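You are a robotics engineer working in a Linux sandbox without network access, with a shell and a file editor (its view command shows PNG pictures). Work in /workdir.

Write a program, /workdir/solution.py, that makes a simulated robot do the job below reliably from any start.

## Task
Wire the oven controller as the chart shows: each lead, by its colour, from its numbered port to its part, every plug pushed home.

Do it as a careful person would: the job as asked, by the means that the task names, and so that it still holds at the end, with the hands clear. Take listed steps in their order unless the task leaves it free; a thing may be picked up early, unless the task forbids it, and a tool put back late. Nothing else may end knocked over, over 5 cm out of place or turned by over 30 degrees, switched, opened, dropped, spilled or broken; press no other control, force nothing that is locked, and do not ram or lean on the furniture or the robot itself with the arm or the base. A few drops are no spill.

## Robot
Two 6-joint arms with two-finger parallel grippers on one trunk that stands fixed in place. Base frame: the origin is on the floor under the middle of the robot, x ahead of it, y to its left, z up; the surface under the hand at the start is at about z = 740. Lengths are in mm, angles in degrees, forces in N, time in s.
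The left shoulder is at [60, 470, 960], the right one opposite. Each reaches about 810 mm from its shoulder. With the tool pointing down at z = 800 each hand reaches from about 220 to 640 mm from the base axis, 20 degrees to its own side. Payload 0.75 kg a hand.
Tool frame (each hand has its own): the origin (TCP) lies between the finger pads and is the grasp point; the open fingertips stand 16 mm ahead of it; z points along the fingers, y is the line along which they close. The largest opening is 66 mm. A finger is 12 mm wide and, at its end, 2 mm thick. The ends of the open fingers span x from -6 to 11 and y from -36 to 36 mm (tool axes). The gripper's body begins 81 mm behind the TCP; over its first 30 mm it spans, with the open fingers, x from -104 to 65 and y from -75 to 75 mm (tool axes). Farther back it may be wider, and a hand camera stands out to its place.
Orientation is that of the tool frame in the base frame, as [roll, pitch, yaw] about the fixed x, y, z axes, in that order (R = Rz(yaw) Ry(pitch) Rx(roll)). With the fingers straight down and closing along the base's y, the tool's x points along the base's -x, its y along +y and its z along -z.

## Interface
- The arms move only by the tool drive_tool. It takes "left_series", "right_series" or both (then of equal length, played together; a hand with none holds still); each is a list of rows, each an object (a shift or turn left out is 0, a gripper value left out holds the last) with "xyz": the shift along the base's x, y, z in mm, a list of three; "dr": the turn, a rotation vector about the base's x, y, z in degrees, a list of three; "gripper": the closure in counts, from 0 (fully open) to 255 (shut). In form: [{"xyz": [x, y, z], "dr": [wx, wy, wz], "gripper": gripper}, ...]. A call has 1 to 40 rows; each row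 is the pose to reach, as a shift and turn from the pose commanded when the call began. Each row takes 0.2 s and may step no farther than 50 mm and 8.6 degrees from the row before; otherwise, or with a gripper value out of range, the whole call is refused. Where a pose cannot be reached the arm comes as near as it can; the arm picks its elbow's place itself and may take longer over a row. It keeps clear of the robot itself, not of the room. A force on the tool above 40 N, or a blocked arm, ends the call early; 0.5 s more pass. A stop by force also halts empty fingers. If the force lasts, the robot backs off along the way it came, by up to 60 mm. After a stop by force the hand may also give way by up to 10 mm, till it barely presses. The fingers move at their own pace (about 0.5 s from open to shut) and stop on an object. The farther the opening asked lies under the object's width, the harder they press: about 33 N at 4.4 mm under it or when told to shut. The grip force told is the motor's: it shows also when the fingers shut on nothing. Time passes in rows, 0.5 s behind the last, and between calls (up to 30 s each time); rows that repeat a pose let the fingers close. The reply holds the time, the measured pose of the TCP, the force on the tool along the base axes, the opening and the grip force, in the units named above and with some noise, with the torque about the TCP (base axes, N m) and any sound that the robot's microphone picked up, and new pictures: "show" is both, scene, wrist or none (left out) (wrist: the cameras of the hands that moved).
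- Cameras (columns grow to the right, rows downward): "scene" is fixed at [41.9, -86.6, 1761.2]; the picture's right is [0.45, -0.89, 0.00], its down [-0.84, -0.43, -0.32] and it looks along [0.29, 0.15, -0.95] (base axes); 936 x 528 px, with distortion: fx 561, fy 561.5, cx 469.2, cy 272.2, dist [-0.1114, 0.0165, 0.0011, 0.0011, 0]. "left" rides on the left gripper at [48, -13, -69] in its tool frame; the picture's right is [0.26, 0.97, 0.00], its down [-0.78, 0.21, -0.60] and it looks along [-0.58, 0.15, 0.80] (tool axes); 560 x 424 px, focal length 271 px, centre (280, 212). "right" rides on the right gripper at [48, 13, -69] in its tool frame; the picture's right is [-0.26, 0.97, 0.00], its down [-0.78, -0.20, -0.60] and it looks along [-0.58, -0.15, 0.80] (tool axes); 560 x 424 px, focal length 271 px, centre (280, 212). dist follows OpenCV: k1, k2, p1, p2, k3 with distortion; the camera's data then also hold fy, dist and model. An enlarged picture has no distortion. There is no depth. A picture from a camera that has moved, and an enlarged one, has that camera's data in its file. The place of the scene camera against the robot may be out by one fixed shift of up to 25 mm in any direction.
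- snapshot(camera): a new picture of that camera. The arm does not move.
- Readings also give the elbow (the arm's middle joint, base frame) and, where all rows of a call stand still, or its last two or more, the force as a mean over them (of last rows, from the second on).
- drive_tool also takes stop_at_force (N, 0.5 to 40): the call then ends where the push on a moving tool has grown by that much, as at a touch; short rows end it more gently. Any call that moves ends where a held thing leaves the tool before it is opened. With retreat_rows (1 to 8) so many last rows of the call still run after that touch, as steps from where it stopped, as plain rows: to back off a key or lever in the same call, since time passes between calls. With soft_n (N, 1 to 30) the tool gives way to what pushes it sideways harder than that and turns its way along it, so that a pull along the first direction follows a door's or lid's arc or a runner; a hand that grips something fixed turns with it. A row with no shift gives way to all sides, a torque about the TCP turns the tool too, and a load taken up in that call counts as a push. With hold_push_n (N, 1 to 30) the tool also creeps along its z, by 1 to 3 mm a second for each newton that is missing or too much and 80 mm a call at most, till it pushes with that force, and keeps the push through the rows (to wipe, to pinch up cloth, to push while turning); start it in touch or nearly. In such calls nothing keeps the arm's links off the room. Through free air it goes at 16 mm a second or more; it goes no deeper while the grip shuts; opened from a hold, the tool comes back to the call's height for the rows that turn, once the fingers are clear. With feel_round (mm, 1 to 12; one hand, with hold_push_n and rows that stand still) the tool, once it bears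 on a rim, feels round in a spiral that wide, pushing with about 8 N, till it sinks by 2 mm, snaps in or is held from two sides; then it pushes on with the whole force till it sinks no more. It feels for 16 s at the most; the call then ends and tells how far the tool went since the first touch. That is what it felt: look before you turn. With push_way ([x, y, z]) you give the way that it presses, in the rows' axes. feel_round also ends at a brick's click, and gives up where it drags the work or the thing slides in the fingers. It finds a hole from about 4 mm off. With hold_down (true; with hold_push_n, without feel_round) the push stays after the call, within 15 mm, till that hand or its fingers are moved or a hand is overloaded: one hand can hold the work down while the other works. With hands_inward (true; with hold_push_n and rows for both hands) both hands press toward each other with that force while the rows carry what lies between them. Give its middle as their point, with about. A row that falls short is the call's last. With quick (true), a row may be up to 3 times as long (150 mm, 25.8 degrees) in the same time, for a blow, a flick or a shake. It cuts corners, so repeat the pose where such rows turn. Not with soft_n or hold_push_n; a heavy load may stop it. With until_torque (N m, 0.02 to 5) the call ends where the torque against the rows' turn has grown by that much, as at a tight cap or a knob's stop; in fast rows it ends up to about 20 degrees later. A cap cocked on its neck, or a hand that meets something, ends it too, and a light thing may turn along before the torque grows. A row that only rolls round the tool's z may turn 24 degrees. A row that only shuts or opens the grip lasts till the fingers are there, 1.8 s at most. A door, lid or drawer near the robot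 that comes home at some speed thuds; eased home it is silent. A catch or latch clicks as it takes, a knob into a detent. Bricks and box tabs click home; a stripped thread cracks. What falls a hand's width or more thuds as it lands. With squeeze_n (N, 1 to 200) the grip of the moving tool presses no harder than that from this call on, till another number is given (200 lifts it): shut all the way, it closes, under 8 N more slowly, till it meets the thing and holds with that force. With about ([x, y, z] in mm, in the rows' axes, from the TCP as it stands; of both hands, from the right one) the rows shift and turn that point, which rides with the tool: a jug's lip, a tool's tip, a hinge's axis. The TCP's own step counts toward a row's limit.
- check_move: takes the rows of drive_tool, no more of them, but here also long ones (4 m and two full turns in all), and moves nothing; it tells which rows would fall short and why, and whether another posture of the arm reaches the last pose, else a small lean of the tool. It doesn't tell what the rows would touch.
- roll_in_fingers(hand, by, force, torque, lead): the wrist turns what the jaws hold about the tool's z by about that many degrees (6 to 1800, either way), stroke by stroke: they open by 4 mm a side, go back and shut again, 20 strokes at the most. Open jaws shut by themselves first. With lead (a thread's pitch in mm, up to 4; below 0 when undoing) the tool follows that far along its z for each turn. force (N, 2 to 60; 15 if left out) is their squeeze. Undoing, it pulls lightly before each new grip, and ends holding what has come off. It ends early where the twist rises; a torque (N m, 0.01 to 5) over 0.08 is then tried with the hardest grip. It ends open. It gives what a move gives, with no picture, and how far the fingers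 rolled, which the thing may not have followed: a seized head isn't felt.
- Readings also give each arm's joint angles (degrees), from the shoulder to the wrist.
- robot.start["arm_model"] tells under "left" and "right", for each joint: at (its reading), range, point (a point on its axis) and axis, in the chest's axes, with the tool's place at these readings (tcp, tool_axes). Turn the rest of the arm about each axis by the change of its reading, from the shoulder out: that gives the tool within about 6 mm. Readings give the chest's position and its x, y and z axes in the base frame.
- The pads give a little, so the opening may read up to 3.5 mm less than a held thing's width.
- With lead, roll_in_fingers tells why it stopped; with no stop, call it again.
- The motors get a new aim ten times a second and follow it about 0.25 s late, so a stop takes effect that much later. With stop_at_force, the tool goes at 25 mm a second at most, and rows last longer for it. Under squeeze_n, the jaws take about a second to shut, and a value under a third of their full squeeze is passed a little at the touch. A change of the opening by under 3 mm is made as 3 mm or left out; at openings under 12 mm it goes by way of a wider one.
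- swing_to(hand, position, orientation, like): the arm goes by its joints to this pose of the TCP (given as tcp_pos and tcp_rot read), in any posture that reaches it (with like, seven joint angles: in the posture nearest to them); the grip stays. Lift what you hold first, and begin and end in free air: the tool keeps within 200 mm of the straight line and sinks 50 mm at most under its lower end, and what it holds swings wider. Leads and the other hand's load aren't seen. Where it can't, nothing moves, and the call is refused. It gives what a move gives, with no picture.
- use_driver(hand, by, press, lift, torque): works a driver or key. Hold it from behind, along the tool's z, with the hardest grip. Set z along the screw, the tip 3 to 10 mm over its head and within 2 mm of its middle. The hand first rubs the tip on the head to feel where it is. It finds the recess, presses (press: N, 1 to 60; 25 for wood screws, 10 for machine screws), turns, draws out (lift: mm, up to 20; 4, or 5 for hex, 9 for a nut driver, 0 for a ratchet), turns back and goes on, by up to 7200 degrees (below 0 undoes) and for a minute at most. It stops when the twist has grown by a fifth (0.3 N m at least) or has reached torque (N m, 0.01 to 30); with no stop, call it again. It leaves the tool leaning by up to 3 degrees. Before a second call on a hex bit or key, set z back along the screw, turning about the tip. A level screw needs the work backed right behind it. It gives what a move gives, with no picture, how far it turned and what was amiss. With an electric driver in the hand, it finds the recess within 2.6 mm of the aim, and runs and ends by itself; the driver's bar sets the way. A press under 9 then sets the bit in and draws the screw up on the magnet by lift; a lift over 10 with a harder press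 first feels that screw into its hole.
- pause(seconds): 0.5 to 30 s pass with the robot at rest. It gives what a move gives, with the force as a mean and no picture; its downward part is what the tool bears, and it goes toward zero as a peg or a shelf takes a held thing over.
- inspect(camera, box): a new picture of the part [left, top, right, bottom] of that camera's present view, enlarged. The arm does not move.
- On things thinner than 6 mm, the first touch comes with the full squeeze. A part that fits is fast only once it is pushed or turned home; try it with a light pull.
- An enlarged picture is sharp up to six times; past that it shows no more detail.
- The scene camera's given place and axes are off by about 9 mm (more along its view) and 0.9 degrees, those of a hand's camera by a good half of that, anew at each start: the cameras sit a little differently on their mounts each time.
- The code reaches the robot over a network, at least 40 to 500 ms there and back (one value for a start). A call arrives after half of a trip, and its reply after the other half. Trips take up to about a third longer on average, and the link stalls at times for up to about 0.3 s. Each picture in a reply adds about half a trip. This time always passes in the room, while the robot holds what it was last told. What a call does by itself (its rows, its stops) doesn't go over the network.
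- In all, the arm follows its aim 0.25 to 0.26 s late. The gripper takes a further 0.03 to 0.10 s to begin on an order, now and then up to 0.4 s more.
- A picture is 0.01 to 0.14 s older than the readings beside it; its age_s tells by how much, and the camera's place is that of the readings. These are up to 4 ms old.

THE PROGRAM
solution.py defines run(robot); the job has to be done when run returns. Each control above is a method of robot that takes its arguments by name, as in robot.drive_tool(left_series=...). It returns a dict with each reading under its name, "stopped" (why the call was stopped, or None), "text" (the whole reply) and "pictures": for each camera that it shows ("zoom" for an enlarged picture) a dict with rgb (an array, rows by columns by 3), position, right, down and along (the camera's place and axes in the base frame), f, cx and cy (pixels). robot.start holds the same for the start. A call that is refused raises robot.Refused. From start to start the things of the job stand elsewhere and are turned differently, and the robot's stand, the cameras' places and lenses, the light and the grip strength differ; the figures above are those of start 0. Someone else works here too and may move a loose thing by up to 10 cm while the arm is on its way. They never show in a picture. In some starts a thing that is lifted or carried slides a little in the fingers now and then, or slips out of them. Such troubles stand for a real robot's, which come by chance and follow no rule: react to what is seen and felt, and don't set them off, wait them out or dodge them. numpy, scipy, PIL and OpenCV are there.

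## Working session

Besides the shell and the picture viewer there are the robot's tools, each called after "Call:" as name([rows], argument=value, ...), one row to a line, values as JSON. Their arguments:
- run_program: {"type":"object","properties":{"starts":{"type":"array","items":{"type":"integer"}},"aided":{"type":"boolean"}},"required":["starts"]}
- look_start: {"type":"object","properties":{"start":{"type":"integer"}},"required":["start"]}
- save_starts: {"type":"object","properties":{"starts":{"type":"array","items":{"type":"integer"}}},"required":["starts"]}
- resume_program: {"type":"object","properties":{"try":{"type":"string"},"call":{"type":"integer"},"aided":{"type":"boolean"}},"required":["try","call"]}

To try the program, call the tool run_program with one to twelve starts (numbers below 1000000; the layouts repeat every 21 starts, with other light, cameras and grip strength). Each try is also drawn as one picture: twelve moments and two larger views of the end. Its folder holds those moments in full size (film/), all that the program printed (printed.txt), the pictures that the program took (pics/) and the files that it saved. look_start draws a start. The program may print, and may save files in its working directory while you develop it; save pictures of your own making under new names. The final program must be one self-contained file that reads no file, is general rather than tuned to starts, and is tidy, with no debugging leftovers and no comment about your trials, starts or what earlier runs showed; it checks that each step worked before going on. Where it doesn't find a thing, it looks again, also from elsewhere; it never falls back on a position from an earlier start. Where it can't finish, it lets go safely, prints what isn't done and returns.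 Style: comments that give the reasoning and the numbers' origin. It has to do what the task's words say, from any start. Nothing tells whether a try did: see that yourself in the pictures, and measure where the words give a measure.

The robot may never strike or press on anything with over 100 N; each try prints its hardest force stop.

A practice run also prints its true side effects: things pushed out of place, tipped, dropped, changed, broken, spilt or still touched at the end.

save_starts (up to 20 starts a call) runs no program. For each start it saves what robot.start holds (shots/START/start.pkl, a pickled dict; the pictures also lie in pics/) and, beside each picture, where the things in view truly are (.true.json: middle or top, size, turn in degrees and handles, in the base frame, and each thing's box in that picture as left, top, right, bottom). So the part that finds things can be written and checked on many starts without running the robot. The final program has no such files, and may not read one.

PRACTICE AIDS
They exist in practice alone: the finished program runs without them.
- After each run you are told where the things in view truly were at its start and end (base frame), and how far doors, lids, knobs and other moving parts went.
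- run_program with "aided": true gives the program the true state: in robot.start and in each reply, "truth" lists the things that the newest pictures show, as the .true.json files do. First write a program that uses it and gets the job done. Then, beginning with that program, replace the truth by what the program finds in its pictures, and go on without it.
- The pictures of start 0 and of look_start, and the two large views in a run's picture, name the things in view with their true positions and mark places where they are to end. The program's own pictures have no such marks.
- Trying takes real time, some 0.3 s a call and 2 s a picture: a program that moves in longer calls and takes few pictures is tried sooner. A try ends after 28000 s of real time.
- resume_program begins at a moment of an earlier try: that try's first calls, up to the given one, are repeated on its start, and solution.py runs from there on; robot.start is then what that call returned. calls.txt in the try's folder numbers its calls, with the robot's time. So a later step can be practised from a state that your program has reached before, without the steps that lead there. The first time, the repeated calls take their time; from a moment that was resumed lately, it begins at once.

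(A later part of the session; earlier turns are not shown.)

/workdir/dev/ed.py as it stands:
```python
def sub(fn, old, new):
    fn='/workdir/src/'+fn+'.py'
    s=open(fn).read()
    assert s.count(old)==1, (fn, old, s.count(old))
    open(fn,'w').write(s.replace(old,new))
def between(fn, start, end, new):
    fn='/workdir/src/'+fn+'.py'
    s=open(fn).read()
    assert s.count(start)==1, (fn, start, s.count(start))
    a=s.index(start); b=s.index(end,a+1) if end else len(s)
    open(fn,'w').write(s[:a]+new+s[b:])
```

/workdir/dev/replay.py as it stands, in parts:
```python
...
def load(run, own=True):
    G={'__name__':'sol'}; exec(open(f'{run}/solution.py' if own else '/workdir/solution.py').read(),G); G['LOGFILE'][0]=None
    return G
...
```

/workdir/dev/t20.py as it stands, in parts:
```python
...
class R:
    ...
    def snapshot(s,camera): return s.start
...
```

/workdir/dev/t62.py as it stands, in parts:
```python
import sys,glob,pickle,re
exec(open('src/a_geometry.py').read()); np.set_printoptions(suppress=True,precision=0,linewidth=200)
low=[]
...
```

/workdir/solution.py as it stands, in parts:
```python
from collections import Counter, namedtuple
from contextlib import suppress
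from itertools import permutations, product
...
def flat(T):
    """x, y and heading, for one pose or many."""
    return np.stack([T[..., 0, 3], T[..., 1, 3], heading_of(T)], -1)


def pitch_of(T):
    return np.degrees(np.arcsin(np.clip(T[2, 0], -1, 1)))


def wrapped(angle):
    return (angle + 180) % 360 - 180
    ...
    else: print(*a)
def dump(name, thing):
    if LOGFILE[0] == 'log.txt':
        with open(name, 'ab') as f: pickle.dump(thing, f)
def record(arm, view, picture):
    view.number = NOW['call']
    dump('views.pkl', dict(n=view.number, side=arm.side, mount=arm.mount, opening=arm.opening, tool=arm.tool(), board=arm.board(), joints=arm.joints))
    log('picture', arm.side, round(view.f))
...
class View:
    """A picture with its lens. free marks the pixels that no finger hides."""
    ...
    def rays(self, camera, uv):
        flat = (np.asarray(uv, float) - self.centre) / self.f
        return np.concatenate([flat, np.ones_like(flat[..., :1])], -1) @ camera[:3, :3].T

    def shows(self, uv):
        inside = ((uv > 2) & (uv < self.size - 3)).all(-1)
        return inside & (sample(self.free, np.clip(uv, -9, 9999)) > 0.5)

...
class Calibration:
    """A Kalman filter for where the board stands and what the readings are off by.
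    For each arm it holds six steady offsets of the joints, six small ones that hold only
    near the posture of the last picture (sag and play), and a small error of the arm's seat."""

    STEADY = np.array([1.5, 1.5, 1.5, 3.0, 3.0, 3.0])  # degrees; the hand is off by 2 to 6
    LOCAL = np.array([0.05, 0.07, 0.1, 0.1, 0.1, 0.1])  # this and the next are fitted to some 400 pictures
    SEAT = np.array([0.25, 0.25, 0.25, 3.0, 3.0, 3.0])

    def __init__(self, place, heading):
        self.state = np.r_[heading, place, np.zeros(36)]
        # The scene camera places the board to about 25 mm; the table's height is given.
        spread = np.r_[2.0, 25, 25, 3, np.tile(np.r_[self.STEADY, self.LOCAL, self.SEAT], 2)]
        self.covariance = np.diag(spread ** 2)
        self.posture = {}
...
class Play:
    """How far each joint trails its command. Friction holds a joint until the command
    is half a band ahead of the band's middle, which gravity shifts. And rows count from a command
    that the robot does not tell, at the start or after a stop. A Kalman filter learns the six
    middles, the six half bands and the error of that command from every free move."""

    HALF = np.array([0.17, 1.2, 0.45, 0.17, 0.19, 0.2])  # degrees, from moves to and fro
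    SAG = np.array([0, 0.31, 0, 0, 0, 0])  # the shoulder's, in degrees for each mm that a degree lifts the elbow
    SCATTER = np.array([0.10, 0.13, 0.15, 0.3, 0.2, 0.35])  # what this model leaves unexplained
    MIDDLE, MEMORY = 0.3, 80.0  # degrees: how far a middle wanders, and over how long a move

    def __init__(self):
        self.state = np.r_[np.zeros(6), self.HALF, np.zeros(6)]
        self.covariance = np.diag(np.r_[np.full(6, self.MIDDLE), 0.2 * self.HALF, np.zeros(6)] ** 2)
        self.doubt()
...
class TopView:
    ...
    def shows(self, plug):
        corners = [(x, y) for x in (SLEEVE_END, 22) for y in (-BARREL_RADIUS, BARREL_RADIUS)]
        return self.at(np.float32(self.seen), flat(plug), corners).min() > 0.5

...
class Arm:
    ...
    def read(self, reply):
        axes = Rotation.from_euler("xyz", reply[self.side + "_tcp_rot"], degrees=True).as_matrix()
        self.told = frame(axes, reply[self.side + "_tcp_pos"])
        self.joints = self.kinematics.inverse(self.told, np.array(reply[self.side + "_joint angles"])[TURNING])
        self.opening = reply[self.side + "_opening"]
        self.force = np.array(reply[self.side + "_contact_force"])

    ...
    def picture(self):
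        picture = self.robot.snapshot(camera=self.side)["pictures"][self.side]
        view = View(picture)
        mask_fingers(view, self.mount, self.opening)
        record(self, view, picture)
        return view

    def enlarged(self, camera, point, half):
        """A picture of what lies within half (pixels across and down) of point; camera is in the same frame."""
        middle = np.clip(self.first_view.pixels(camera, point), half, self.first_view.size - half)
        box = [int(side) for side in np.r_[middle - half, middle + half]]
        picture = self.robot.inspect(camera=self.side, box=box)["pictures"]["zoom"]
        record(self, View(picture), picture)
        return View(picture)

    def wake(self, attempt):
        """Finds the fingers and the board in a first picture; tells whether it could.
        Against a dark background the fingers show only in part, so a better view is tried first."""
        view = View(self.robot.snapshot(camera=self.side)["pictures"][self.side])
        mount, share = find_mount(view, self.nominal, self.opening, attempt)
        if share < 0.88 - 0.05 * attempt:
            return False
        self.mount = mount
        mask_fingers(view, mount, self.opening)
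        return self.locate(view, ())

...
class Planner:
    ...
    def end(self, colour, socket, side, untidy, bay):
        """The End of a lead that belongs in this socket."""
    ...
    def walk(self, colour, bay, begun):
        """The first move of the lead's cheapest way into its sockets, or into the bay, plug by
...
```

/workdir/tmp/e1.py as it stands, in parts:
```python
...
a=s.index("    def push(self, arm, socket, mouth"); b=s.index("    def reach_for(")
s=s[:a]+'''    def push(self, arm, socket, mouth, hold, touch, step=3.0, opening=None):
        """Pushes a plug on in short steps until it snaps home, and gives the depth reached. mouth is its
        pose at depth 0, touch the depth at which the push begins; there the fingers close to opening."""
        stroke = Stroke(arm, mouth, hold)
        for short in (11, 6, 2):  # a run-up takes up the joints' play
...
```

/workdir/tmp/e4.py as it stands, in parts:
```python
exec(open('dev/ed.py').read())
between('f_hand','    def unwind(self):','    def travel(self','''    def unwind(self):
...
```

View /workdir/tmp/m.png

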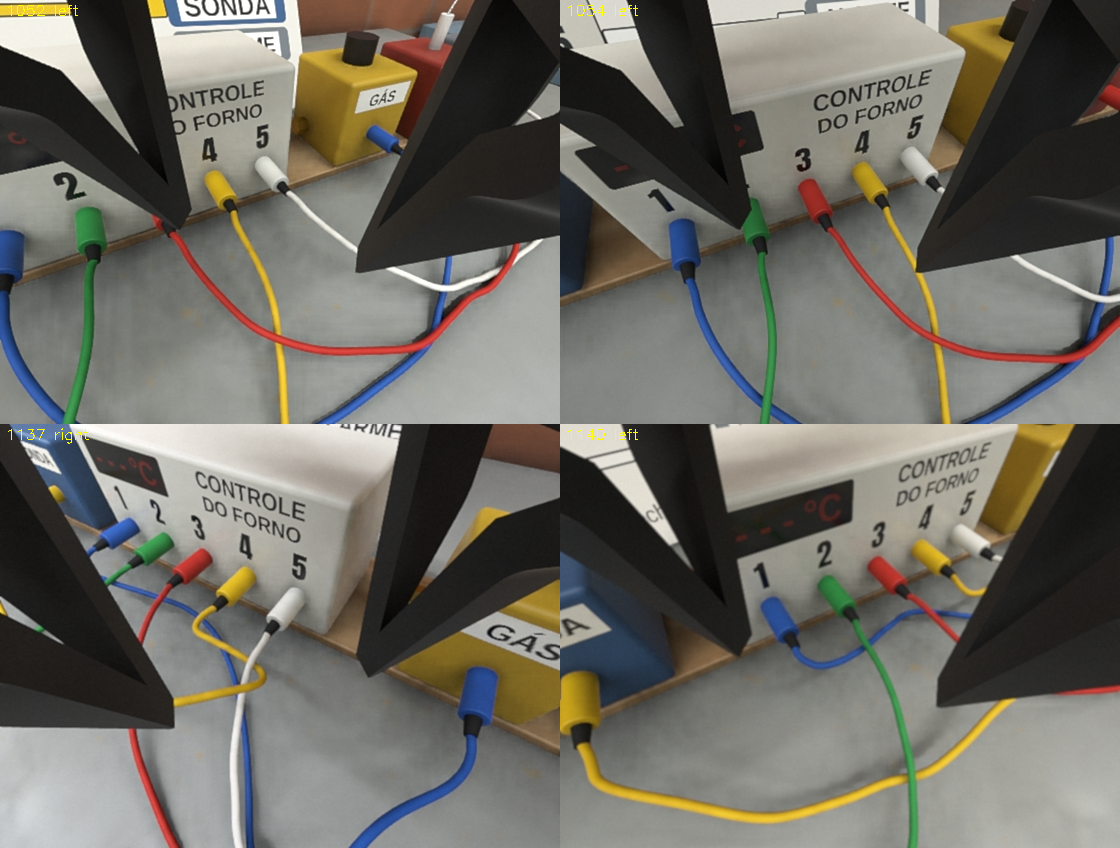

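```bash
cd /workdir; cat src/b_fitting.py src/c_models.py
```

```text
# ---------------------------------------------------------------- pictures


def tone(rgb):
    """Brightness and two hue values as logarithms, so that exposure and colour
    cast only add a constant. The 12 keeps the grain of dark pixels down."""
    r, g, b = np.moveaxis(np.log(np.asarray(rgb, np.float32) + 12), -1, 0)
    return np.stack([(r + g + b) / 3, r - g, g - b], -1)


def sample(image, uv):
    """Image values at sub-pixel places."""
    flat = np.float32(uv).reshape(-1, uv.shape[-2], 2)
    values = cv2.remap(image, flat[..., 0], flat[..., 1], cv2.INTER_LINEAR,
                       borderMode=cv2.BORDER_REPLICATE)
    return values.reshape(uv.shape[:-1] + image.shape[2:])


class View:
    """A picture with its lens. free marks the pixels that no finger hides."""

    def __init__(self, picture):
        self.f = float(picture["f"])
        self.centre = np.array([picture["cx"], picture["cy"]], float)
        rgb = picture["rgb"]
        if "dist" in picture:
            lens = np.array([[self.f, 0, self.centre[0]],
                             [0, picture.get("fy", self.f), self.centre[1]], [0, 0, 1]])
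            square = lens.copy()
            square[1, 1] = self.f
            rgb = cv2.undistort(rgb, lens, np.array(picture["dist"], float), None, square)
        self.rgb = rgb.astype(np.float32)
        self.size = np.array(rgb.shape[1::-1])
        self.free = np.ones(rgb.shape[:2], np.float32)
        axes = np.column_stack([picture["right"], picture["down"], picture["along"]])
        self.told = frame(axes, picture["position"])

    def pixels(self, camera, points):
        seen = (np.asarray(points, float) - camera[:3, 3]) @ camera[:3, :3]
        return self.project(seen)

    def project(self, seen):
        return self.centre + self.f * seen[..., :2] / np.maximum(seen[..., 2:], 1e-3)

    def pixels_for(self, camera, changes, points):
        """The points' pixels for each of many changes of the camera's pose."""
        eyes, axes = camera[:3, 3] + changes[:, 3:], turn(changes[:, :3]) @ camera[:3, :3]
        return np.clip(self.project((points - eyes[:, None]) @ axes), -9, 9999)

    def rays(self, camera, uv):
        flat = (np.asarray(uv, float) - self.centre) / self.f
        return np.concatenate([flat, np.ones_like(flat[..., :1])], -1) @ camera[:3, :3].T

    def shows(self, uv):
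        inside = ((uv > 2) & (uv < self.size - 3)).all(-1)
        return inside & (sample(self.free, np.clip(uv, -9, 9999)) > 0.5)

    def tones(self):
        """Tone of each pixel against the grey that fills most of a picture: the table."""
        tones = tone(self.rgb)
        some = tones[::4, ::4][self.free[::4, ::4] > 0.5]
        grey = some[(np.hypot(some[:, 1], some[:, 2]) < 0.22) & (some[:, 0] > 4.2)]
        return tones - np.median(grey if len(grey) > 50 else some, axis=0)


class Outline:
    """Points on a thing's visible edges, each with the edge's direction, the way
    out of the thing, and how the colour changes that way (zero: unknown)."""

    def __init__(self):
        self.pieces = []

    def add(self, points, along, outward, step=(0, 0, 0), keep=True):
        columns = [np.broadcast_to(np.array(c, float), points.shape)
                   for c in (points, along, outward, unit(step))]
        self.pieces.append(np.stack(columns)[:, np.broadcast_to(keep, len(points))])

    def arrays(self):
        return np.concatenate(self.pieces, axis=1)


def find_edges(view, uv, normals, steps, reach):
    """Offset along each normal to the best edge within reach pixels, and its strength."""
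    t = np.arange(-reach - 1, reach + 1.01, 0.5)
    line = uv[:, None] + t[:, None] * normals[:, None]
    sideways = normals[:, None, ::-1] * [1, -1]
    profile = sum(sample(view.rgb, line + k * sideways) for k in (-1, 0, 1)) / 3
    slope = profile[:, 2:] - profile[:, :-2]
    strength = np.where(steps.any(1)[:, None], (slope * steps[:, None]).sum(2),
                        np.linalg.norm(slope, axis=2))
    before, here, after, t = strength[:, :-2], strength[:, 1:-1], strength[:, 2:], t[2:-2]
    peaks = np.where((here >= before) & (here > after), here, 0)
    best = np.argmax(peaks * np.exp(-0.5 * (t / (0.8 * reach + 0.5)) ** 2), axis=1)
    at = np.arange(len(uv)), best
    bend = np.minimum(before[at] - 2 * here[at] + after[at], -1e-6)
    return t[best] + np.clip(0.25 * (before[at] - after[at]) / bend, -0.5, 0.5), peaks[at]


class Fit:
    """Lays a model's outline on the edges of pictures from one camera pose.

    outline(eye) gives the model's edges as seen from eye, camera(x) the camera's
    pose in the model's frame for unknowns x, which are 0 with covariance prior
    beforehand. The search narrows through reaches (pixels). Afterwards x and
    covariance hold the result, found the count of points that lie on an edge,
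    and share their part of all that should show."""

    NOISE = 0.6  # pixels; edges scatter by 0.2, but neighbours err alike

    def __init__(self, views, outline, camera, prior, reaches, start=None):
        self.x = np.zeros(len(prior)) if start is None else np.array(start, float)
        self.covariance, self.found, self.share = prior, 0, 0.0
        belief = np.linalg.inv(prior)
        for reach in reaches:
            eye = camera(self.x)
            others = [camera(self.x + 0.01 * e) for e in np.eye(len(prior))]
            model = outline(eye[:3, 3])
            measured = [self.measure(view, model, eye, others, reach) for view in views]
            slopes, offsets, trust = (np.concatenate(m) for m in zip(*measured))
            if len(offsets) < 6:
                return
            change = np.zeros(len(prior))
            for width in np.geomspace(reach, max(reach / 4, 1.0), 6):
                weight = trust / (1 + ((offsets - slopes @ change) / width) ** 2) ** 2
                weight /= max(self.NOISE, 0.15 * reach) ** 2
                information = slopes.T @ (weight[:, None] * slopes) + belief
                change = np.linalg.solve(information, slopes.T @ (weight * offsets) - belief @ self.x)
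            self.x = self.x + change
        on_edge = (np.abs(offsets - slopes @ change) < 1.0) & (trust > 0.3)
        self.covariance = np.linalg.inv(information)
        self.found, self.share = int(on_edge.sum()), float(on_edge.mean())

    @staticmethod
    def measure(view, model, eye, others, reach):
        points, along, outward, steps = model[:, view.shows(view.pixels(eye, model[0]))]
        if not len(points):
            return np.zeros((0, len(others))), np.zeros(0), np.zeros(0)
        uv = view.pixels(eye, points)
        normals = unit(view.pixels(eye, points + 0.1 * along) - uv)[:, ::-1] * [1, -1]
        normals *= np.sign(((view.pixels(eye, points + 0.1 * outward) - uv) * normals).sum(1))[:, None]
        offsets, strength = find_edges(view, uv, normals, steps, reach)
        slopes = np.stack([((view.pixels(o, points) - uv) * normals).sum(1) for o in others], 1)
        # Grain alone makes slopes of up to 4 grey levels a pixel.
        return slopes / 0.01, offsets, np.clip(strength / 4 - 1, 0, 1)


def search(score, spread, rounds, seed=0):
    """Best x of score(many x), by drawing ever closer round the best so far."""
    random = np.random.default_rng(seed)
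    best = np.zeros((1, len(spread)))
    for scale, count in rounds:
        drawn = best[random.integers(len(best), size=count)]
        x = np.vstack([best, drawn + random.normal(size=drawn.shape) * spread * scale])
        scores = np.concatenate([score(part) for part in np.array_split(x, 1 + len(x) // 500)])
        order = np.argsort(-scores)
        best = x[order[:max(3, int(25 * scale))]]
    return best[0], scores[order[0]]


# ---------------------------------------------------------------- the board
# All work is laid out in the board's frame: the origin is on the table under
# port 3, x runs into the board, y to the left, z up. The sizes are measured
# from enlarged pictures; where the board stands is found anew on each run.

SOCKET_Z, SOCKET_RADIUS = 40.0, 3.6
PLATE_TOP, PLATE_ENDS, ROUNDING = 8.0, (-461.0, 382.0), 4.7
LABEL_Z = (63.9, 82.2)
DISPLAY = (20.8, 94.3, 79.3, 103.1)
KNOBS = {"SONDA": 160.0, "GAS": 115.0, "FAISCA": 148.0, "ALARME": 135.0}  # tops of what stands on the boxes
# name: middle y, width, depth, top, label width, colour (the table being grey 115)
BOXES = {
    "FONTE": (310.0, 99.6, 80.5, 89.4, 58.3, (40, 42, 46)),
    "SONDA": (185.0, 69.8, 80.5, 89.4, 58.3, (45, 80, 130)),
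    "controller": (0.0, 210.0, 90.3, 109.4, 0, (150, 150, 150)),
    "GAS": (-195.0, 74.9, 80.5, 89.4, 58.3, (140, 115, 25)),
    "FAISCA": (-300.0, 69.8, 80.5, 89.4, 58.3, (120, 35, 35)),
    "ALARME": (-395.0, 69.8, 80.5, 89.4, 58.3, (85, 92, 105)),
}
PARTS = [name for name in BOXES if name != "controller"]
SOCKETS = {f"port {n}": 40.0 * (3 - n) for n in range(1, 6)}
SOCKETS.update({name: BOXES[name][0] for name in PARTS})
CORNERS = np.array([[[0, y - w / 2, PLATE_TOP], [depth, y + w / 2, top]]
                    for y, w, depth, top, _, _ in BOXES.values()])
LIGHTER, DARKER, LESS_BROWN = (1, 1, 1), (-1, -1, -1), (0, 0.4, 1)
X, Y, Z = np.eye(3)


def clear_of_boxes(points, eye):
    """Which points no box hides from eye."""
    way = (eye - points)[:, None] + 1e-9
    near = (CORNERS[:, 0] + 1.5 - points[:, None]) / way
    far = (CORNERS[:, 1] - 1.5 - points[:, None]) / way
    enters, leaves = np.minimum(near, far).max(2), np.maximum(near, far).min(2)
    return ~((leaves > enters) & (leaves > 0)).any(1)


def board_outline(eye, empty=tuple(SOCKETS)):
    """Empty sockets, labels, the display, the plate's foot and the boxes' silhouettes."""
    outline = Outline()
    angle = np.linspace(0, 2 * np.pi, 16, endpoint=False)
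    ring = np.outer(np.cos(angle), Y) + np.outer(np.sin(angle), Z)
    for name in empty:
        middle = np.array([0, SOCKETS[name], SOCKET_Z])
        outline.add(middle + SOCKET_RADIUS * ring, np.cross(X, ring), ring, LIGHTER)
    labels = [(y - w / 2, y + w / 2, *LABEL_Z, DARKER) for y, _, _, _, w, _ in BOXES.values() if w]
    for y0, y1, z0, z1, step in labels + [(*DISPLAY, LIGHTER)]:
        for z, out in ((z0, -Z), (z1, Z)):
            outline.add(spaced([0, y0, z], [0, y1, z], 12), Y, out, step)
        for y, out in ((y0, -Y), (y1, Y)):
            outline.add(spaced([0, y, z0], [0, y, z1], 6), Z, out, step)
    foot = spaced([0.5, PLATE_ENDS[0], 0.8], [0.5, PLATE_ENDS[1], 0.8], 100)
    outline.add(foot, Y, -X - Z, LESS_BROWN)
    # A rounded edge shows where the line of sight grazes it.
    for core in CORNERS + [[ROUNDING], [-ROUNDING]]:
        for axis, along in enumerate((X, Y, Z)):
            for ends in ((0, 0), (0, 1), (1, 0), (1, 1)):
                pick = np.insert(ends, axis, 0)
                start = core[pick, range(3)]
                length = core[1, axis] - core[0, axis]
                out = (2 * pick - 1) * (1 - along)
                grazing = unit(np.cross(along, start - eye))
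                grazing *= np.sign(grazing @ out)
                if (grazing * out > -1e-9).all():
                    edge = spaced(start, start + length * along, int(length / 9))
                    outline.add(edge + ROUNDING * grazing, along, grazing)
    model = outline.arrays()
    return model[:, clear_of_boxes(model[0], eye)]


def board_patches(eye):
    """Points on the board's faces with their tones, for a first rough match."""
    points, colours = [], []

    def patch(low, high, colour, pitch=9.0):
        grid = [spaced(a, b, max(1, int((b - a) / pitch))) for a, b in zip(low, high)]
        grid = np.stack(np.meshgrid(*grid), -1).reshape(-1, 3)
        points.append(grid)
        colours.append(np.tile(colour, (len(grid), 1)))

    for (low, high), (y, _, _, top, label, colour) in zip(CORNERS, BOXES.values()):
        patch(low, [0, high[1], 53 if label else 30], colour)
        patch([0, low[1], top], high, 1.25 * np.array(colour), 14)
        if label:
            patch([0, y - label / 2, LABEL_Z[0]], [0, y + label / 2, LABEL_Z[1]], (130, 130, 130), 6)
    patch([0, DISPLAY[0], DISPLAY[2]], [0, DISPLAY[1], DISPLAY[3]], (40, 35, 35), 7)
    patch([0, PLATE_ENDS[0], 5], [0, PLATE_ENDS[1], 5], (125, 98, 70))
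    patch([-22, PLATE_ENDS[0], 0], [-22, PLATE_ENDS[1], 0], (115, 115, 115))
    for (left, _), (_, right) in zip(CORNERS, CORNERS[1:]):
        patch([0, right[1], PLATE_TOP], [30, left[1], PLATE_TOP], (110, 85, 60), 7)
    points, colours = np.vstack(points), np.vstack(colours)
    seen = clear_of_boxes(points, eye)
    return points[seen], tone(colours[seen]) - tone([115, 115, 115])


def likeness(tones, expected, width=0.25):
    """1 where tones match, falling to 0; brightness counts half, as shading changes it."""
    return np.exp(-0.5 * (((tones - expected) * [0.5, 1, 1]) ** 2).sum(-1) / width ** 2)


# ---------------------------------------------------------------- a plug
# Its frame: the origin in the middle of the coloured barrel, x along the pin.
# Barrel 14 by 28 mm, pin 30 mm, black sleeve 10 mm.

BARREL_RADIUS, BARREL_HALF = 7.0, 13.9
PIN_RADIUS, PIN_TIP = 3.1, 43.5
SLEEVE_END, SLEEVE_RADII = -24.0, (3.0, 3.85)
HOME = PIN_TIP - BARREL_HALF  # the tip's depth when the barrel meets the face
# colour: its two hue values against the table's grey (medians of some 40 plugs each)
HUES = {"red": (1.0, 0.07), "green": (-0.75, 0.55), "blue": (-0.4, -0.56), "yellow": (0.18, 1.1)}
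COLOURS = [*HUES, "white"]
# colour: how red, green and blue change from the barrel to something grey
FADING = {"red": (-2, 1, 1), "green": (1, -1.6, 0.4), "blue": (1, 0.3, -1.5),
          "yellow": (-0.7, -0.6, 1.3), "white": DARKER}


def lying(plug):
    """This pose laid flat on the table."""
    return pose(np.r_[plug[:2, 3], BARREL_RADIUS], heading_of(plug))


def in_line(socket, depth=HOME, roll=0.0):
    """A plug on a socket's axis, its tip that far past the face."""
    return pose((depth - PIN_TIP, SOCKETS[socket], SOCKET_Z), roll=roll)


def colour_maps(tones, surround):
    """For each lead colour, 0 to 1 for how well each pixel has it. Shade and gloss
    weaken a hue but do not turn it. White is grey that is a fifth or more
    brighter than the table round it."""
    hue, maps = tones[..., 1:], {}
    for colour, (a, b) in HUES.items():
        along, across = (hue @ way / (a * a + b * b) for way in ((a, b), (-b, a)))
        maps[colour] = np.clip(4 * along - 1, 0, 1) * np.clip(3 - 8 * np.abs(across) / (0.4 + np.abs(along)), 0, 1)
    grey = np.clip(3 - 15 * np.linalg.norm(hue, axis=-1), 0, 1)
    maps["white"] = grey * np.clip(8 * (tones[..., 0] - surround) - 1, 0, 1)
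    return {colour: np.float32(shares) for colour, shares in maps.items()}


def plug_outline(eye, colour):
    outline = Outline()
    distance = np.hypot(eye[1], eye[2])
    toward = np.array([0, eye[1], eye[2]]) / distance
    across = np.cross(X, toward)

    def sides(x0, x1, r0, r1, count, step):
        x, r = spaced(x0, x1, count)[:, None], spaced(r0, r1, count)[:, None]
        taper = (r1 - r0) / (x1 - x0)
        cosine = np.clip((r0 + taper * (eye[0] - x0)) / distance, -0.95, 0.95)
        for side in (-1, 1):
            out = cosine * toward + side * np.sqrt(1 - cosine ** 2) * across
            outline.add(x * X + r * out, X + taper * out, out, step)

    def rim(x, radius, facing, count, step):
        # Of an end that faces the eye the far half is silhouette, else the near half.
        angle = np.linspace(-1.15, 1.15, count) + np.pi * (facing * (eye[0] - x) > 0)
        out = np.outer(np.cos(angle), toward) + np.outer(np.sin(angle), across)
        along = np.cross(X, out)
        corner = (x - 0.8 * facing) * X + (radius - 0.8) * out  # rims are rounded by 0.8 mm
        grazing = unit(np.cross(along, corner - eye))
        grazing *= np.sign((grazing * (facing * X + out)).sum(1))[:, None]
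        outline.add(corner + 0.8 * grazing, along, grazing, step)

    sides(-BARREL_HALF + 1, BARREL_HALF - 1, BARREL_RADIUS, BARREL_RADIUS, 14, FADING[colour])
    for facing in (-1, 1):
        rim(facing * BARREL_HALF, BARREL_RADIUS, facing, 13, FADING[colour])
    sides(BARREL_HALF, PIN_TIP, PIN_RADIUS, PIN_RADIUS, 12, (0, 0, 0))  # bright metal may be lighter or darker
    rim(PIN_TIP, PIN_RADIUS, 1, 9, (0, 0, 0))
    sides(SLEEVE_END, -BARREL_HALF, *SLEEVE_RADII, 6, LIGHTER)
    if eye[0] < -BARREL_HALF:
        angle = np.linspace(-1.3, 1.3, 11)
        out = np.outer(np.cos(angle), toward) + np.outer(np.sin(angle), across)
        outline.add(-(BARREL_HALF + 0.3) * X + SLEEVE_RADII[1] * out, np.cross(X, out), out, LIGHTER)
    # Drop the points whose line of sight runs through another piece of the plug.
    model = outline.arrays()
    sight = model[0][:, None] + np.linspace(0.5, 40, 40)[:, None] * unit(eye - model[0])[:, None]
    joints = [SLEEVE_END, -BARREL_HALF, BARREL_HALF, PIN_TIP + 0.1]
    piece = np.searchsorted(joints, sight[..., 0])
    radius = np.array([2.6, 3.7, BARREL_RADIUS + 0.2, PIN_RADIUS + 0.2, 0])[piece]
    other = piece != np.searchsorted(joints, model[0][:, :1])
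    return model[:, ~(other & (np.hypot(sight[..., 1], sight[..., 2]) < radius)).any(1)]


# ---------------------------------------------------------------- the chart
# A card of 420 by 304 mm that leans back by 29.5 degrees behind the board. Places on
# it are y from its middle and z from its foot. Row n has port n's number, two plugs in
# the lead's colour, and the part's name in a frame of the part's colour.

CARD_LEAN = 29.5
ROW_Z = 241 - 40.3 * np.arange(5)
DIGIT_Y, ICON_YS, FRAME_YS = 158, (118, 110, 102, -38, -46, -54), (-65, -68, -187, -190)


def on_card(ys, zs):
    return np.array([(0, y, z) for y in ys for z in zs], float)


# ---------------------------------------------------------------- the fingers
# Each is a wedge, measured from pictures at several openings (tool frame).

WIDEST = 66.0
TIP_FRONT, TIP_BACK, TIP_Z, TIP_THICK = -1.8, 8.1, 16.0, 2.06
FRONT_EDGE = np.array([-0.355, 0.098, -1])  # from the tip up the inner face
BACK_EDGE = np.array([0.204, 0.426, -1])  # from the tip up the outer face


def finger_outline(opening):
    outline = Outline()
    for side in (-1, 1):
        mirror = np.array([1, side, 1])
        front = np.array([TIP_FRONT, opening / 2, TIP_Z]) * mirror
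        back = np.array([TIP_BACK, opening / 2, TIP_Z]) * mirror
        outer = back + side * TIP_THICK * Y
        outline.add(spaced(front, front + 44 * FRONT_EDGE * mirror, 20), FRONT_EDGE * mirror, -side * Y, LIGHTER)
        outline.add(spaced(outer, outer + 32 * BACK_EDGE * mirror, 20), BACK_EDGE * mirror, side * Y + Z, LIGHTER)
        outline.add(spaced(front, back, 10), X, -side * Y, LIGHTER)
    return outline.arrays()


def clear_of_fingers(points, eye, opening):
    """Which points between the fingers they do not hide from eye."""
    sight = points[:, None] + np.linspace(0.02, 0.6, 40)[:, None] * (eye - points)[:, None]
    x, y, up = sight[..., 0], np.abs(sight[..., 1]) - opening / 2, TIP_Z - sight[..., 2]
    return ~((up > 0) & (x > TIP_FRONT + up * FRONT_EDGE[0] - 0.5) & (x < TIP_BACK + up * BACK_EDGE[0] + 0.5)
             & (y > up * FRONT_EDGE[1] - 0.3) & (y < TIP_THICK + up * BACK_EDGE[1])).any(1)


def mask_fingers(view, mount, opening, margin=0.5):
    """Takes the fingers, grown by margin mm, and their round roots out of view.free."""
    for side in (-1, 1):
        def section(up):
            front, back = TIP_FRONT + up * FRONT_EDGE[0], TIP_BACK + up * BACK_EDGE[0]
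            inner = opening / 2 + up * FRONT_EDGE[1] - margin
            outer = opening / 2 + TIP_THICK + up * BACK_EDGE[1] + margin
            return [(x, side * y, TIP_Z - up) for x in (front - margin, back + margin) for y in (inner, outer)]
        root = [(x, side * (opening / 2 + y), z) for x, z in ((29, -42), (29, -60), (10, -30), (-25, -70))
                for y in (8, 60)]
        for solid in (section(-margin) + section(80), root):
            uv = np.clip(view.pixels(mount, solid), -5000, 5000)
            cv2.fillConvexPoly(view.free, cv2.convexHull(np.int32(np.round(uv))), 0)


FINGERS_DOWN = np.diag([-1.0, 1, -1, 1])


def hand_pose(position=(0, 0, 0), heading=0.0, lean=0.0):
    """The tool with its fingers down, their tips swung forward by lean."""
    return pose(position, heading, lean) @ FINGERS_DOWN


def grip_on_plug(lean, along=0.0, heading=0.0):
    """The tool's pose in a lying plug's frame: the middle of the fingertips' 10 mm
    on the barrel, and their lower corner 1 mm over the table."""
    past_axis = (BARREL_RADIUS - 1 - 5 * np.sin(np.radians(lean))) / np.cos(np.radians(lean))
    return hand_pose((along, 0, 0), heading, lean) @ pose((-(TIP_FRONT + TIP_BACK) / 2, 0, past_axis - TIP_Z))


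def hand_points(opening):
    """Points on the parts of the hand that could touch the board, as the other hand's camera shows them."""
    def sheet(xs, ys, z):
        return [(x, y, z) for x in np.linspace(*xs, 4) for y in np.arange(ys[0], ys[1] + 1, 12.5)]
    fingers = [(x, side * (opening / 2 + y), TIP_Z - up) for up in range(0, 70, 8) for side in (-1, 1)
               for x in (TIP_FRONT + up * FRONT_EDGE[0], TIP_BACK + up * BACK_EDGE[0])
               for y in (0, TIP_THICK + min(up, 40) * BACK_EDGE[1])]
    rail, housing = sheet((-30, 30), (-75, 75), -81), sheet((-104, -55), (-25, 25), -100)
    return np.array(fingers + rail + housing + sheet((40, 65), (-25, 25), -62))


def clearance(tool, points, wired):
    """How far these points of the hand stay from the board and the plugs in it."""
    solids = [*CORNERS, [[0, PLATE_ENDS[0], 0], [100, PLATE_ENDS[1], PLATE_TOP]]]
    solids += [[[22, SOCKETS[name] - 18, 0], [58, SOCKETS[name] + 18, top]] for name, top in KNOBS.items()]
    solids += [[[SLEEVE_END - BARREL_HALF, SOCKETS[name] - BARREL_RADIUS, SOCKET_Z - BARREL_RADIUS],
                [0, SOCKETS[name] + BARREL_RADIUS, SOCKET_Z + BARREL_RADIUS]] for name in wired]
    solids, points = np.array(solids), carry(tool, points)[:, None]
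    return np.maximum(solids[:, 0] - points, points - solids[:, 1]).max(2).min()
```

```bash
cd /workdir; cat src/e_seeing.py; python3 -m pyflakes --version; python3 -m pycodestyle --version; python3 --version
```

```text
# ---------------------------------------------------------------- finding things


def board_score(view, camera):
    """A score for many changes of the camera's pose: how well the board's colours then fit."""
    points, expected = board_patches(camera[:3, 3])
    tones = view.tones()

    def score(changes):
        uv = view.pixels_for(camera, changes, points)
        return (view.shows(uv) * (likeness(sample(tones, uv), expected) - 0.4)).sum(1)
    return score


def find_board(view, seed):
    """The board's place and heading in the base frame, roughly, from the scene camera.
    The search spreads over what the arms can reach of a table at z = 740."""
    guess = pose((520, 0, 740))
    camera = inv(guess) @ view.told
    score = board_score(view, camera)

    def fitness(places):
        rotvec = np.outer(-places[:, 2], Z)
        eyes = np.einsum("nij,nj->ni", turn(rotvec), camera[:3, 3] - places * [1, 1, 0])
        return score(np.c_[rotvec, eyes - camera[:3, 3]]) - places[:, 2] ** 2

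    best, _ = search(fitness, np.array([70, 130, 3.0]), [(1, 4000), (0.3, 1000), (0.1, 500), (0.03, 300)], seed)
    return guess[:3, 3] + best * [1, 1, 0], best[2]


def read_chart(view, camera):
    """{colour: (port, part)} from a picture of the chart, or None if it does not read clearly."""
    def pixels(places, points):
        cards = np.array([pose((170 + x, 20 + y, z), heading, -CARD_LEAN) for x, y, z, heading in places])
        return np.clip(view.pixels(camera, np.einsum("nij,pj->npi", cards[:, :3, :3], points) + cards[:, None, :3, 3]), -9, 9999)

    # The weakest of red, green and blue tells any ink, yellow too, from paper.
    weakest = np.log(cv2.GaussianBlur(view.rgb, (0, 0), 1).min(2) + 12)
    ink = np.float32(np.clip(3 * (np.percentile(weakest, 95) - weakest) - 0.7, 0, 1))
    paper = np.vstack([on_card(range(-50, 121, 20), np.r_[ROW_Z - 20, 262]), on_card((-202, 202), range(70, 300, 20)),
                       on_card(range(-180, 181, 20), (297,))])
    inked = np.vstack([on_card(ICON_YS + FRAME_YS, np.r_[ROW_Z - 6, ROW_Z + 6]), on_card((DIGIT_Y,), ROW_Z)])

    def contrast(places):
        return sample(ink, pixels(places, inked)).mean(1) - sample(ink, pixels(places, paper)).mean(1)

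    place, score = search(contrast, np.array([40, 70, 5, 9.0]), [(1, 10000), (0.3, 2000), (0.1, 1000), (0.03, 400)])

    def tone_at(ys, zs):
        uv = pixels([place], on_card(ys, zs))[0]
        return np.median(tone(sample(view.rgb, uv)[view.shows(uv)]), axis=0) if view.shows(uv).sum() >= 4 else np.zeros(3)

    # Against the paper, a frame is as dark as its box would be against grey 170.
    frames = {part: tone(BOXES[part][5]) - tone([170] * 3) for part in PARTS}
    hues, chart = {**HUES, "white": (0, 0)}, {}
    for row, z in enumerate(ROW_Z):
        white = tone_at(range(-20, 81, 20), (z + 20,))
        lead, rim = (tone_at(ys, (z - 5, z, z + 5)) - white for ys in (ICON_YS, FRAME_YS))
        colour = min(hues, key=lambda name: np.linalg.norm(lead[1:] - hues[name]))
        chart[colour] = f"port {row + 1}", min(frames, key=lambda name: np.linalg.norm(rim - frames[name]))
        log('row', lead, rim, chart[colour], np.linalg.norm(lead[1:] - hues[colour]), np.linalg.norm(rim - frames[chart[colour][1]]))
    log('chart', place, score)
    every_socket_once = sorted(sum(chart.values(), ())) == sorted(SOCKETS)
    return chart if every_socket_once and score > 0.55 else None


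def find_mount(view, nominal, opening, seed):
    """Where a hand camera really sits, from the fingers' edges, and the part of them that was found."""
    model = finger_outline(opening)
    brightness = np.log(view.rgb.mean(2) + 20)

    def contrast(changes):
        outside, inside = (sample(brightness, view.pixels_for(nominal, changes, points))
                           for points in (model[0] + model[2], model[0] - model[2]))
        return np.clip(outside - inside, -0.5, 0.5).sum(1)

    spread = np.repeat([0.4, 5.0], 3)  # a good half of the scene camera's error
    rough, _ = search(contrast, spread * [1, 1, 1, 1.6, 1.6, 1.6], [(1, 15000), (0.4, 3000), (0.15, 1000)], seed)
    fit = Fit([view], lambda eye: model, lambda x: nudge(nominal, x), np.diag(spread ** 2), (5, 4, 3, 2, 2), rough)
    log('mount', fit.x, fit.found, fit.share)
    return nudge(nominal, fit.x), fit.share


def fit_plug(view, camera, colour, guess, spread, reaches):
    """A plug's pose near guess and its Fit. spread is for x, y, z, heading and pitch."""
    def place(x):
        return guess @ pose(x[:3], x[3], x[4])
    fit = Fit([view], lambda eye: plug_outline(eye, colour), lambda x: inv(place(x)) @ camera,
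              np.diag(np.square(spread)), reaches)
    return place(fit.x), fit


def find_lying(view, camera, plug):
    """The pose of this plug on the table, from close by, or None. A clean match finds 80 % of
    its outline. One that cords prop up has been misplaced from afar, so other starts are tried."""
    fits = []
    for x, y, z, heading, pitch in np.random.default_rng(0).normal(size=(40, 5)) * [3, 3, 4, 6, 9]:
        start = plug.pose @ pose((x, y, abs(z)), heading, pitch) if fits else plug.pose
        fits.append(fit_plug(view, camera, plug.colour, start, (4, 4, 1.5, 5, 3), (10, 7, 5, 3, 2, 2)))
        if fits[-1][1].share > 0.8:
            break
    place, fit = max(fits, key=lambda pair: pair[1].found)
    log('hover', np.r_[(inv(plug.pose) @ place)[:3, 3], wrapped(heading_of(place) - heading_of(plug.pose)), pitch_of(place)], fit.found, fit.share)
    return lying(place) if fit.found >= 35 and fit.share > 0.5 else None


def find_barrel(view, camera, colour, guess, spread, shows, least_share):
    """The pose of a plug that is held in line, by the pads or by a socket, or None.
    spread tells how far it may have slid, sunk and pitched from guess, shows(points)
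    what is not hidden."""
    def outline(eye, plug):
        model = plug_outline(eye, colour)
        return model[:, shows(carry(plug, model[0]))]

    local, spread = inv(guess) @ camera, np.array(spread, float)
    points, _, outward, steps = outline(local[:3, 3], guess)
    if len(points) < 22:
        return None
    pixel = np.linalg.norm(local[:3, 3]) / view.f  # mm
    soft = cv2.GaussianBlur(view.rgb, (0, 0), max(0.22 / pixel, 0.6))

    def contrast(slips):
        rotvec = np.outer(slips[:, 2], Y)
        eyes = np.einsum("nij,nj->ni", turn(rotvec), local[:3, 3] - slips[:, [0, 0, 1]] * [1, 0, 1])
        changes = np.c_[rotvec, eyes - local[:3, 3]]
        outside, inside = (sample(soft, view.pixels_for(local, changes, points + way * outward))
                           for way in (0.5, -0.5))
        rise = np.where(steps.any(1), ((outside - inside) * steps).sum(2), np.linalg.norm(outside - inside, axis=2))
        return np.tanh(rise / 20).sum(1) - 0.3 * ((slips / spread) ** 2).sum(1)

    def refined(x, z, pitch):
        rough = guess @ pose((x, 0, z), pitch=pitch)

        def place(x):
            return rough @ pose(x[:3], x[3], x[4])
        fit = Fit([view], lambda eye: outline(eye, rough), lambda x: inv(place(x)) @ camera,
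                  np.diag(np.square([1.5, 0.5, spread[1] / 2, 0.8, spread[2] / 2])),
                  np.array([2.5, 1.5, 1, 0.8]) * max(view.f / 271, 2))
        log('barrel', colour, np.array([x, z, pitch]), fit.x, fit.found, fit.share)
        return place(fit.x), fit

    # White against the controller's face is faint enough to lead the search astray, so the guess competes with it.
    slip, _ = search(contrast, spread, [(1, 3000), (0.25, 800), (0.08, 400)])
    plug, fit = max(refined(*slip), refined(0, 0, 0), key=lambda pair: pair[1].found)
    return plug if fit.found >= 22 and fit.share > least_share else None


Plug = namedtuple("Plug", "colour pose")


class TopView:
    """The table in front of the board as if seen from straight above, a pixel to
    the mm, at the height of a lying plug's axis. Rows run along x, columns along y."""

    CORNER, SHAPE = np.array([-330.0, -680.0]), (330, 1290)
    GRID = np.dstack([*(np.indices(SHAPE) + CORNER[:, None, None]), np.full(SHAPE, BARREL_RADIUS)])

    def __init__(self, view, camera, located=False):
        self.view, self.camera = view, camera
        self.located = located  # whether the board showed well enough to confirm the camera's pose
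        uv = np.clip(view.pixels(camera, self.GRID), -9, 9999)
        sight = self.GRID - camera[:3, 3]
        # Beyond 1.6 mm a pixel, or seen flatter than 30 degrees, a barrel is too vague.
        self.seen = view.shows(uv) & (np.linalg.norm(sight, axis=2) < min(1.6 * view.f, 2 * camera[2, 3]))
        tones = sample(view.tones(), uv) * self.seen[..., None]
        filled = np.where(self.seen, tones[..., 0], np.median(tones[..., 0][self.seen]) if self.seen.any() else 0)
        surround = cv2.medianBlur(np.uint8(np.clip(filled * 80 + 160, 0, 255)), 61) / 80 - 2
        self.colours = {c: shares * self.seen for c, shares in colour_maps(tones, surround).items()}
        self.dark = np.float32(np.clip(2.5 * (surround - filled) - 0.5, 0, 1))

    @classmethod
    def at(cls, image, places, points):
        """A map's values at points (x, y) of a thing, for each of its places (x, y, heading)."""
        points, places = np.asarray(points, float), np.atleast_2d(places)
        turned = np.exp(1j * np.radians(places[:, 2:])) * (points[:, 0] + 1j * points[:, 1])
        rows, columns = places[:, :1] + turned.real, places[:, 1:2] + turned.imag
        return sample(image, np.stack([columns - cls.CORNER[1], rows - cls.CORNER[0]], -1))

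    def shows(self, plug):
        corners = [(x, y) for x in (SLEEVE_END, 22) for y in (-BARREL_RADIUS, BARREL_RADIUS)]
        return self.at(np.float32(self.seen), flat(plug), corners).min() > 0.5

    def covers(self, places, reach):
        """Which of these places on the table show with all that is within reach of them."""
        return self.at(np.float32(self.seen), places, [*product((-reach, 0, reach), repeat=2)]).min(1) > 0.5

    def behind(self, colour, points, plug):
        """How much of this colour, the plug's own barrel apart, shows in the line of
        sight through points at any height; NaN where unseen."""
        eye = self.camera[:3, 3]
        landing = eye + (points - eye) * (eye[2] - BARREL_RADIUS) / (eye[2] - points[..., 2:])
        uv = np.clip(landing[..., 1::-1] - self.CORNER[::-1], -9, 9999)
        inside = ((uv > 0) & (uv < self.SHAPE[::-1])).all(-1) & (sample(np.float32(self.seen), uv) > 0.99)
        own = (colour == plug.colour) & (np.abs(carry(inv(plug.pose), landing)) < (21, 12, 9)).all(-1)
        return np.where(inside, sample(self.colours[colour], uv) * ~own, np.nan)

    def plug_score(self, colour, places):
        """Colour on the barrel, none beside it or on the pin, a dark sleeve, then the cord."""
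        def mean(image, xs, ys):
            return self.at(image, places, [(x, y) for x in xs for y in ys]).mean(1)
        shares = self.colours[colour]
        return (mean(shares, (-11, -6, 0, 6, 11), (-4.5, 0, 4.5)) - mean(shares, (-10, 0, 10), (-11, 11))
                - 0.5 * mean(shares, (20, 24, 28), (-3, 3)) + 0.2 * mean(shares, (-29, -32), (-1, 1))
                + 0.5 * mean(self.dark * (1 - shares), (-22, -20, -18), (-1, 1)))

    def plugs(self):
        """The plugs that lie in view, the clearest first."""
        found = []
        for colour, shares in self.colours.items():
            # A barrel fills a square of 9 mm, a cord of 4 mm does not.
            solid = np.uint8(cv2.blur(shares, (9, 9)) > 0.7)
            count, _, sizes, middles = cv2.connectedComponentsWithStats(solid)
            for k in sorted(range(1, count), key=lambda k: -sizes[k, cv2.CC_STAT_AREA])[:6]:
                start = np.r_[middles[k, ::-1] + self.CORNER, 0]
                best, score = search(lambda x: self.plug_score(colour, start + x), np.array([5, 5, 120.0]),
                                     [(1, 1500), (0.15, 300), (0.04, 150)])
                x, y, heading = start + best
                guess = pose((x, y, BARREL_RADIUS), heading)
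                if score < 0.9 or not self.shows(guess) or any(apart(guess, other.pose) < 12 for _, other in found):
                    continue
                plug, fit = fit_plug(self.view, self.camera, colour, guess, (2, 2, 0.7, 6, 2), (4, 3, 2, 2))
                log('  blob', colour, np.array([x, y, wrapped(heading)]), score, fit.x, fit.found, fit.share)
                # What seems to lie partly inside the board is plugged in, or is a piece of the board.
                inside = carry(plug, [PIN_TIP * X, (SLEEVE_END - 15) * X])[:, 0].max() > 6
                if fit.found >= 35 and fit.share > 0.5 and not inside:
                    found.append((score + fit.share, Plug(colour, lying(plug))))
        return [plug for _, plug in sorted(found, key=lambda pair: -pair[0])]


class Cords:
    """The cords round a lying plug. A cord is where every view shows its
    colour in the line of sight, which finds hanging ones as well as lying ones."""

    GRID = np.stack(np.meshgrid(np.arange(-24, 47, 2), np.arange(-20, 21, 2), np.arange(-4, 39, 3),
                                indexing="ij"), -1)

    def __init__(self, plug, tops):
        points = carry(plug.pose, self.GRID)
        agreed = [np.fmin.reduce([top.behind(colour, points, plug) for top in tops]) for colour in COLOURS]
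        agreed = np.nan_to_num(agreed)
        filled = agreed.max(0)
        self.x, self.y = self.GRID[..., 0, 0], self.GRID[..., 0, 1]
        self.any_height = filled.max(2)
        self.low = (filled * (self.GRID[..., 2] < 11)).max(2)  # on the table or on the barrel
        self.foreign = np.delete(agreed, COLOURS.index(plug.colour), 0).max((0, 3))

    def near(self):
        """Whether the fingers or the pin could catch another lead's cord, or the pin its own."""
        catching = np.where(self.x > 24, self.any_height, self.foreign)
        return (catching[(np.abs(self.y) <= 14) & (self.x > -14)] > 0.5).sum() >= 4

    def way_in(self, random):
        """Where along the barrel, and how far aside, the shut fingertips come down
        clear of cords. A little behind the middle leaves room to slide under the push."""
        def cost(along, aside):
            lengthwise = np.exp(-((self.x - along) / 8) ** 4)
            tips, swept = lengthwise * np.exp(-((self.y - aside) / 5) ** 2), lengthwise * (np.abs(self.y) < 15)
            return (np.average(self.any_height, weights=tips) + 2 * np.average(self.low, weights=swept)
                    + ((along + 2) / 30) ** 2 + (aside / 40) ** 2 + 0.01 * random.random())
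        return min(((along, aside) for along in range(-8, 5, 2) for aside in range(-8, 9, 2)), key=lambda at: cost(*at))
Python 3.13.15
python3.13: No module named pyflakes
python3.13: No module named pycodestyle
```

```bash
cd /workdir; cat > tmp/p.py <<'EOF'
exec(open('dev/ed.py').read())
sub('a_geometry', '''from collections import Counter, namedtuple
''', '''"""Wires the oven controller as its chart shows.

The arms' readings are degrees and millimetres off, so all work is done in the
board's own frame: every hand picture that shows the board refines a calibration
of the arm that took it. The chart is read from a picture. The leads lie through
one another, so each is first lifted free and laid out where no other will cover
it. It is then walked to its two sockets, changing hands on the table where one
arm's reach ends. Each plug is lined up by the hand's camera and pushed until it
snaps, and its seat is measured in a picture, then and again at the end.

Lengths are in mm, angles in degrees, forces in N.
"""

from collections import Counter, namedtuple
''')
sub('a_geometry', '''def pitch_of(T):
    return np.degrees(np.arcsin(np.clip(T[2, 0], -1, 1)))


''', '')
sub('debug', '''def dump(name''', '''def pitch_of(T):
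    return np.degrees(np.arcsin(np.clip(T[2, 0], -1, 1)))
def dump(name''')
sub('debug', "def record(arm, view, picture):", "def record(arm, view):")
between('b_fitting', '    def rays(', '    def shows(', '')
sub('b_fitting', '''        flat = np.float32''' if False else '''    flat = np.float32(uv).reshape(-1, uv.shape[-2], 2)
    values = cv2.remap(image, flat[..., 0], flat[..., 1], cv2.INTER_LINEAR,''', '''    rows = np.float32(uv).reshape(-1, uv.shape[-2], 2)
    values = cv2.remap(image, rows[..., 0], rows[..., 1], cv2.INTER_LINEAR,''')
sub('f_hand', '''        picture = self.robot.snapshot(camera=self.side)["pictures"][self.side]
        view = View(picture)
''', '''        view = View(self.robot.snapshot(camera=self.side)["pictures"][self.side])
''')
sub('f_hand', "        record(self, view, picture)\n", "        record(self, view)\n")
sub('f_hand', '''        picture = self.robot.inspect(camera=self.side, box=box)["pictures"]["zoom"]
        record(self, View(picture), picture)
        return View(picture)
''', '''        return View(self.robot.inspect(camera=self.side, box=box)["pictures"]["zoom"])
''')
sub('c_models', " (medians of some 40 plugs each)", ", measured on the barrels")
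sub('d_arms', "# this and the next are fitted to some 400 pictures", "# this and the next: the scatter of the camera's measured pose")
sub('d_arms', "# degrees, from moves to and fro", "# degrees: half the lag's change when a joint reverses")
EOF
python3 tmp/p.py
cat > dev/final.py <<'EOF'
# builds the clean solution.py from src (no logging), and checks it
import re,glob,ast,builtins,sys
parts=[open(f).read().strip('\n') for f in sorted(glob.glob('/workdir/src/[a-h]_*.py'))]
text='\n\n\n'.join(parts)+'\n'
text=''.join(l for l in text.splitlines(True) if not re.match(r'\s*(log|record|dump)\(',l))
text=re.sub(r'\n{4,}','\n\n\n',text)
tree=ast.parse(text)
open(sys.argv[1] if len(sys.argv)>1 else '/workdir/solution.py','w').write(text)
loads={n.id for n in ast.walk(tree) if isinstance(n,ast.Name) and isinstance(n.ctx,ast.Load)}
attrs={n.attr for n in ast.walk(tree) if isinstance(n,ast.Attribute) and isinstance(n.ctx,ast.Load)}
defs={n.name for n in ast.walk(tree) if isinstance(n,(ast.FunctionDef,ast.ClassDef))}
stores={n.id for n in ast.walk(tree) if isinstance(n,ast.Name) and isinstance(n.ctx,ast.Store)}
args={n.arg for n in ast.walk(tree) if isinstance(n,ast.arg)}
imports={a.asname or a.name for n in ast.walk(tree) if isinstance(n,(ast.Import,ast.ImportFrom)) for a in n.names}
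exc={n.name for n in ast.walk(tree) if isinstance(n,ast.ExceptHandler)}
print('undefined',loads-defs-stores-args-imports-exc-set(dir(builtins)))
print('unused',(defs|stores|imports|{n.attr for n in ast.walk(tree) if isinstance(n,ast.Attribute) and isinstance(n.ctx,ast.Store)})-loads-attrs-{'run','__init__','_'})
for f in ast.walk(tree):
    if isinstance(f,ast.FunctionDef):
        L={n.id for n in ast.walk(f) if isinstance(n,ast.Name) and isinstance(n.ctx,ast.Load)}
        S={n.id for n in ast.walk(f) if isinstance(n,ast.Name) and isinstance(n.ctx,ast.Store)}|{a.arg for a in f.args.args}
        if S-L-{'_','self'}: print('  in',f.name,S-L-{'_','self'})
for k,l in enumerate(text.splitlines(),1):
    if len(l)>120: print(k,len(l),l)
print(len(text.splitlines()),'lines')
EOF
python3 dev/final.py tmp/clean.py; cat runs/0[34]*/printed.txt | sort | uniq -c | sort -rn | grep -iE "warn|error|Trying|Giving" | head; grep -l "left the\|leaves the" runs/0*/log.txt | wc -l
```

```text
undefined set()
unused set()
588 123         stand = np.where(T[..., 2, 3] < 850, T[..., 0, 3] - 245 - 85 * fingers[..., 0] - 90 * fingers[..., 1] ** 2, np.inf)
735 129         return np.clip(view.pixels(camera, np.einsum("nij,pj->npi", cards[:, :3, :3], points) + cards[:, None, :3, 3]), -9, 9999)
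751 122         return np.median(tone(sample(view.rgb, uv)[view.shows(uv)]), axis=0) if view.shows(uv).sum() >= 4 else np.zeros(3)
1150 122             if apart(self.aim, aims[-1]) < 0.01 and not (held_back and self.holds()):  # a cord's pull is not to be learnt
1155 123                 self.play.learn(turning if ways is None else turning * moved, slopes, lags, np.linalg.norm(joints - first))
1245 126         self.swing = min(product((0, -0.25, 0.25, -0.5, 0.5), (0, 0.2, 0.42)), key=self.price)  # roll and pitch, degrees a mm
1349 121 # A move goes to the socket, or else to the spot. One that hoists the whole lead has a landing, the y for its other plug.
1482 127             effort += 10 * sum(side * ys[earlier].mean() > out.mean() for earlier in order[:rank])  # nor does any pass another
1491 127                 edges[side] = max(edges[side], *side * ys[colour], *(side * SOCKETS[name] + 50 for name in self.chart[colour]))
1531 122         entering = [np.inf if grip[1] or bay else self.entry(arm, socket, self.hold(grip))[0] + ((grip[0] - 25) / 20) ** 2
1582 125         spots, in the bay or towards its sockets. The plugs come to lie 120 mm apart, the far one within 35 mm of its aim."""
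1593 121         laying = (self.laying[:, row] + untidy + off)[..., None] + landing + ((np.abs(ys[:, None] - ys) - 120) / 15) ** 2
1598 124             rising = [np.inf if grip[1] else arm.strain(arm.aloft(plug.pose[1, 3], *RISING[-1])) for arm, grip in self.ways]
1848 125             twisting = 15 < depth < before + 1.5 and force > 12 and np.isfinite(room) and stroke.bend(stroke.twist_step) > 10
1937 122         plug = find_barrel(top.view, top.camera, self.wired[socket], in_line(socket, HOME - 4), (9, 0.8, 1.5), shows, 0.6)
2053 lines
     22 Trying again: the right hand was held back
5
```

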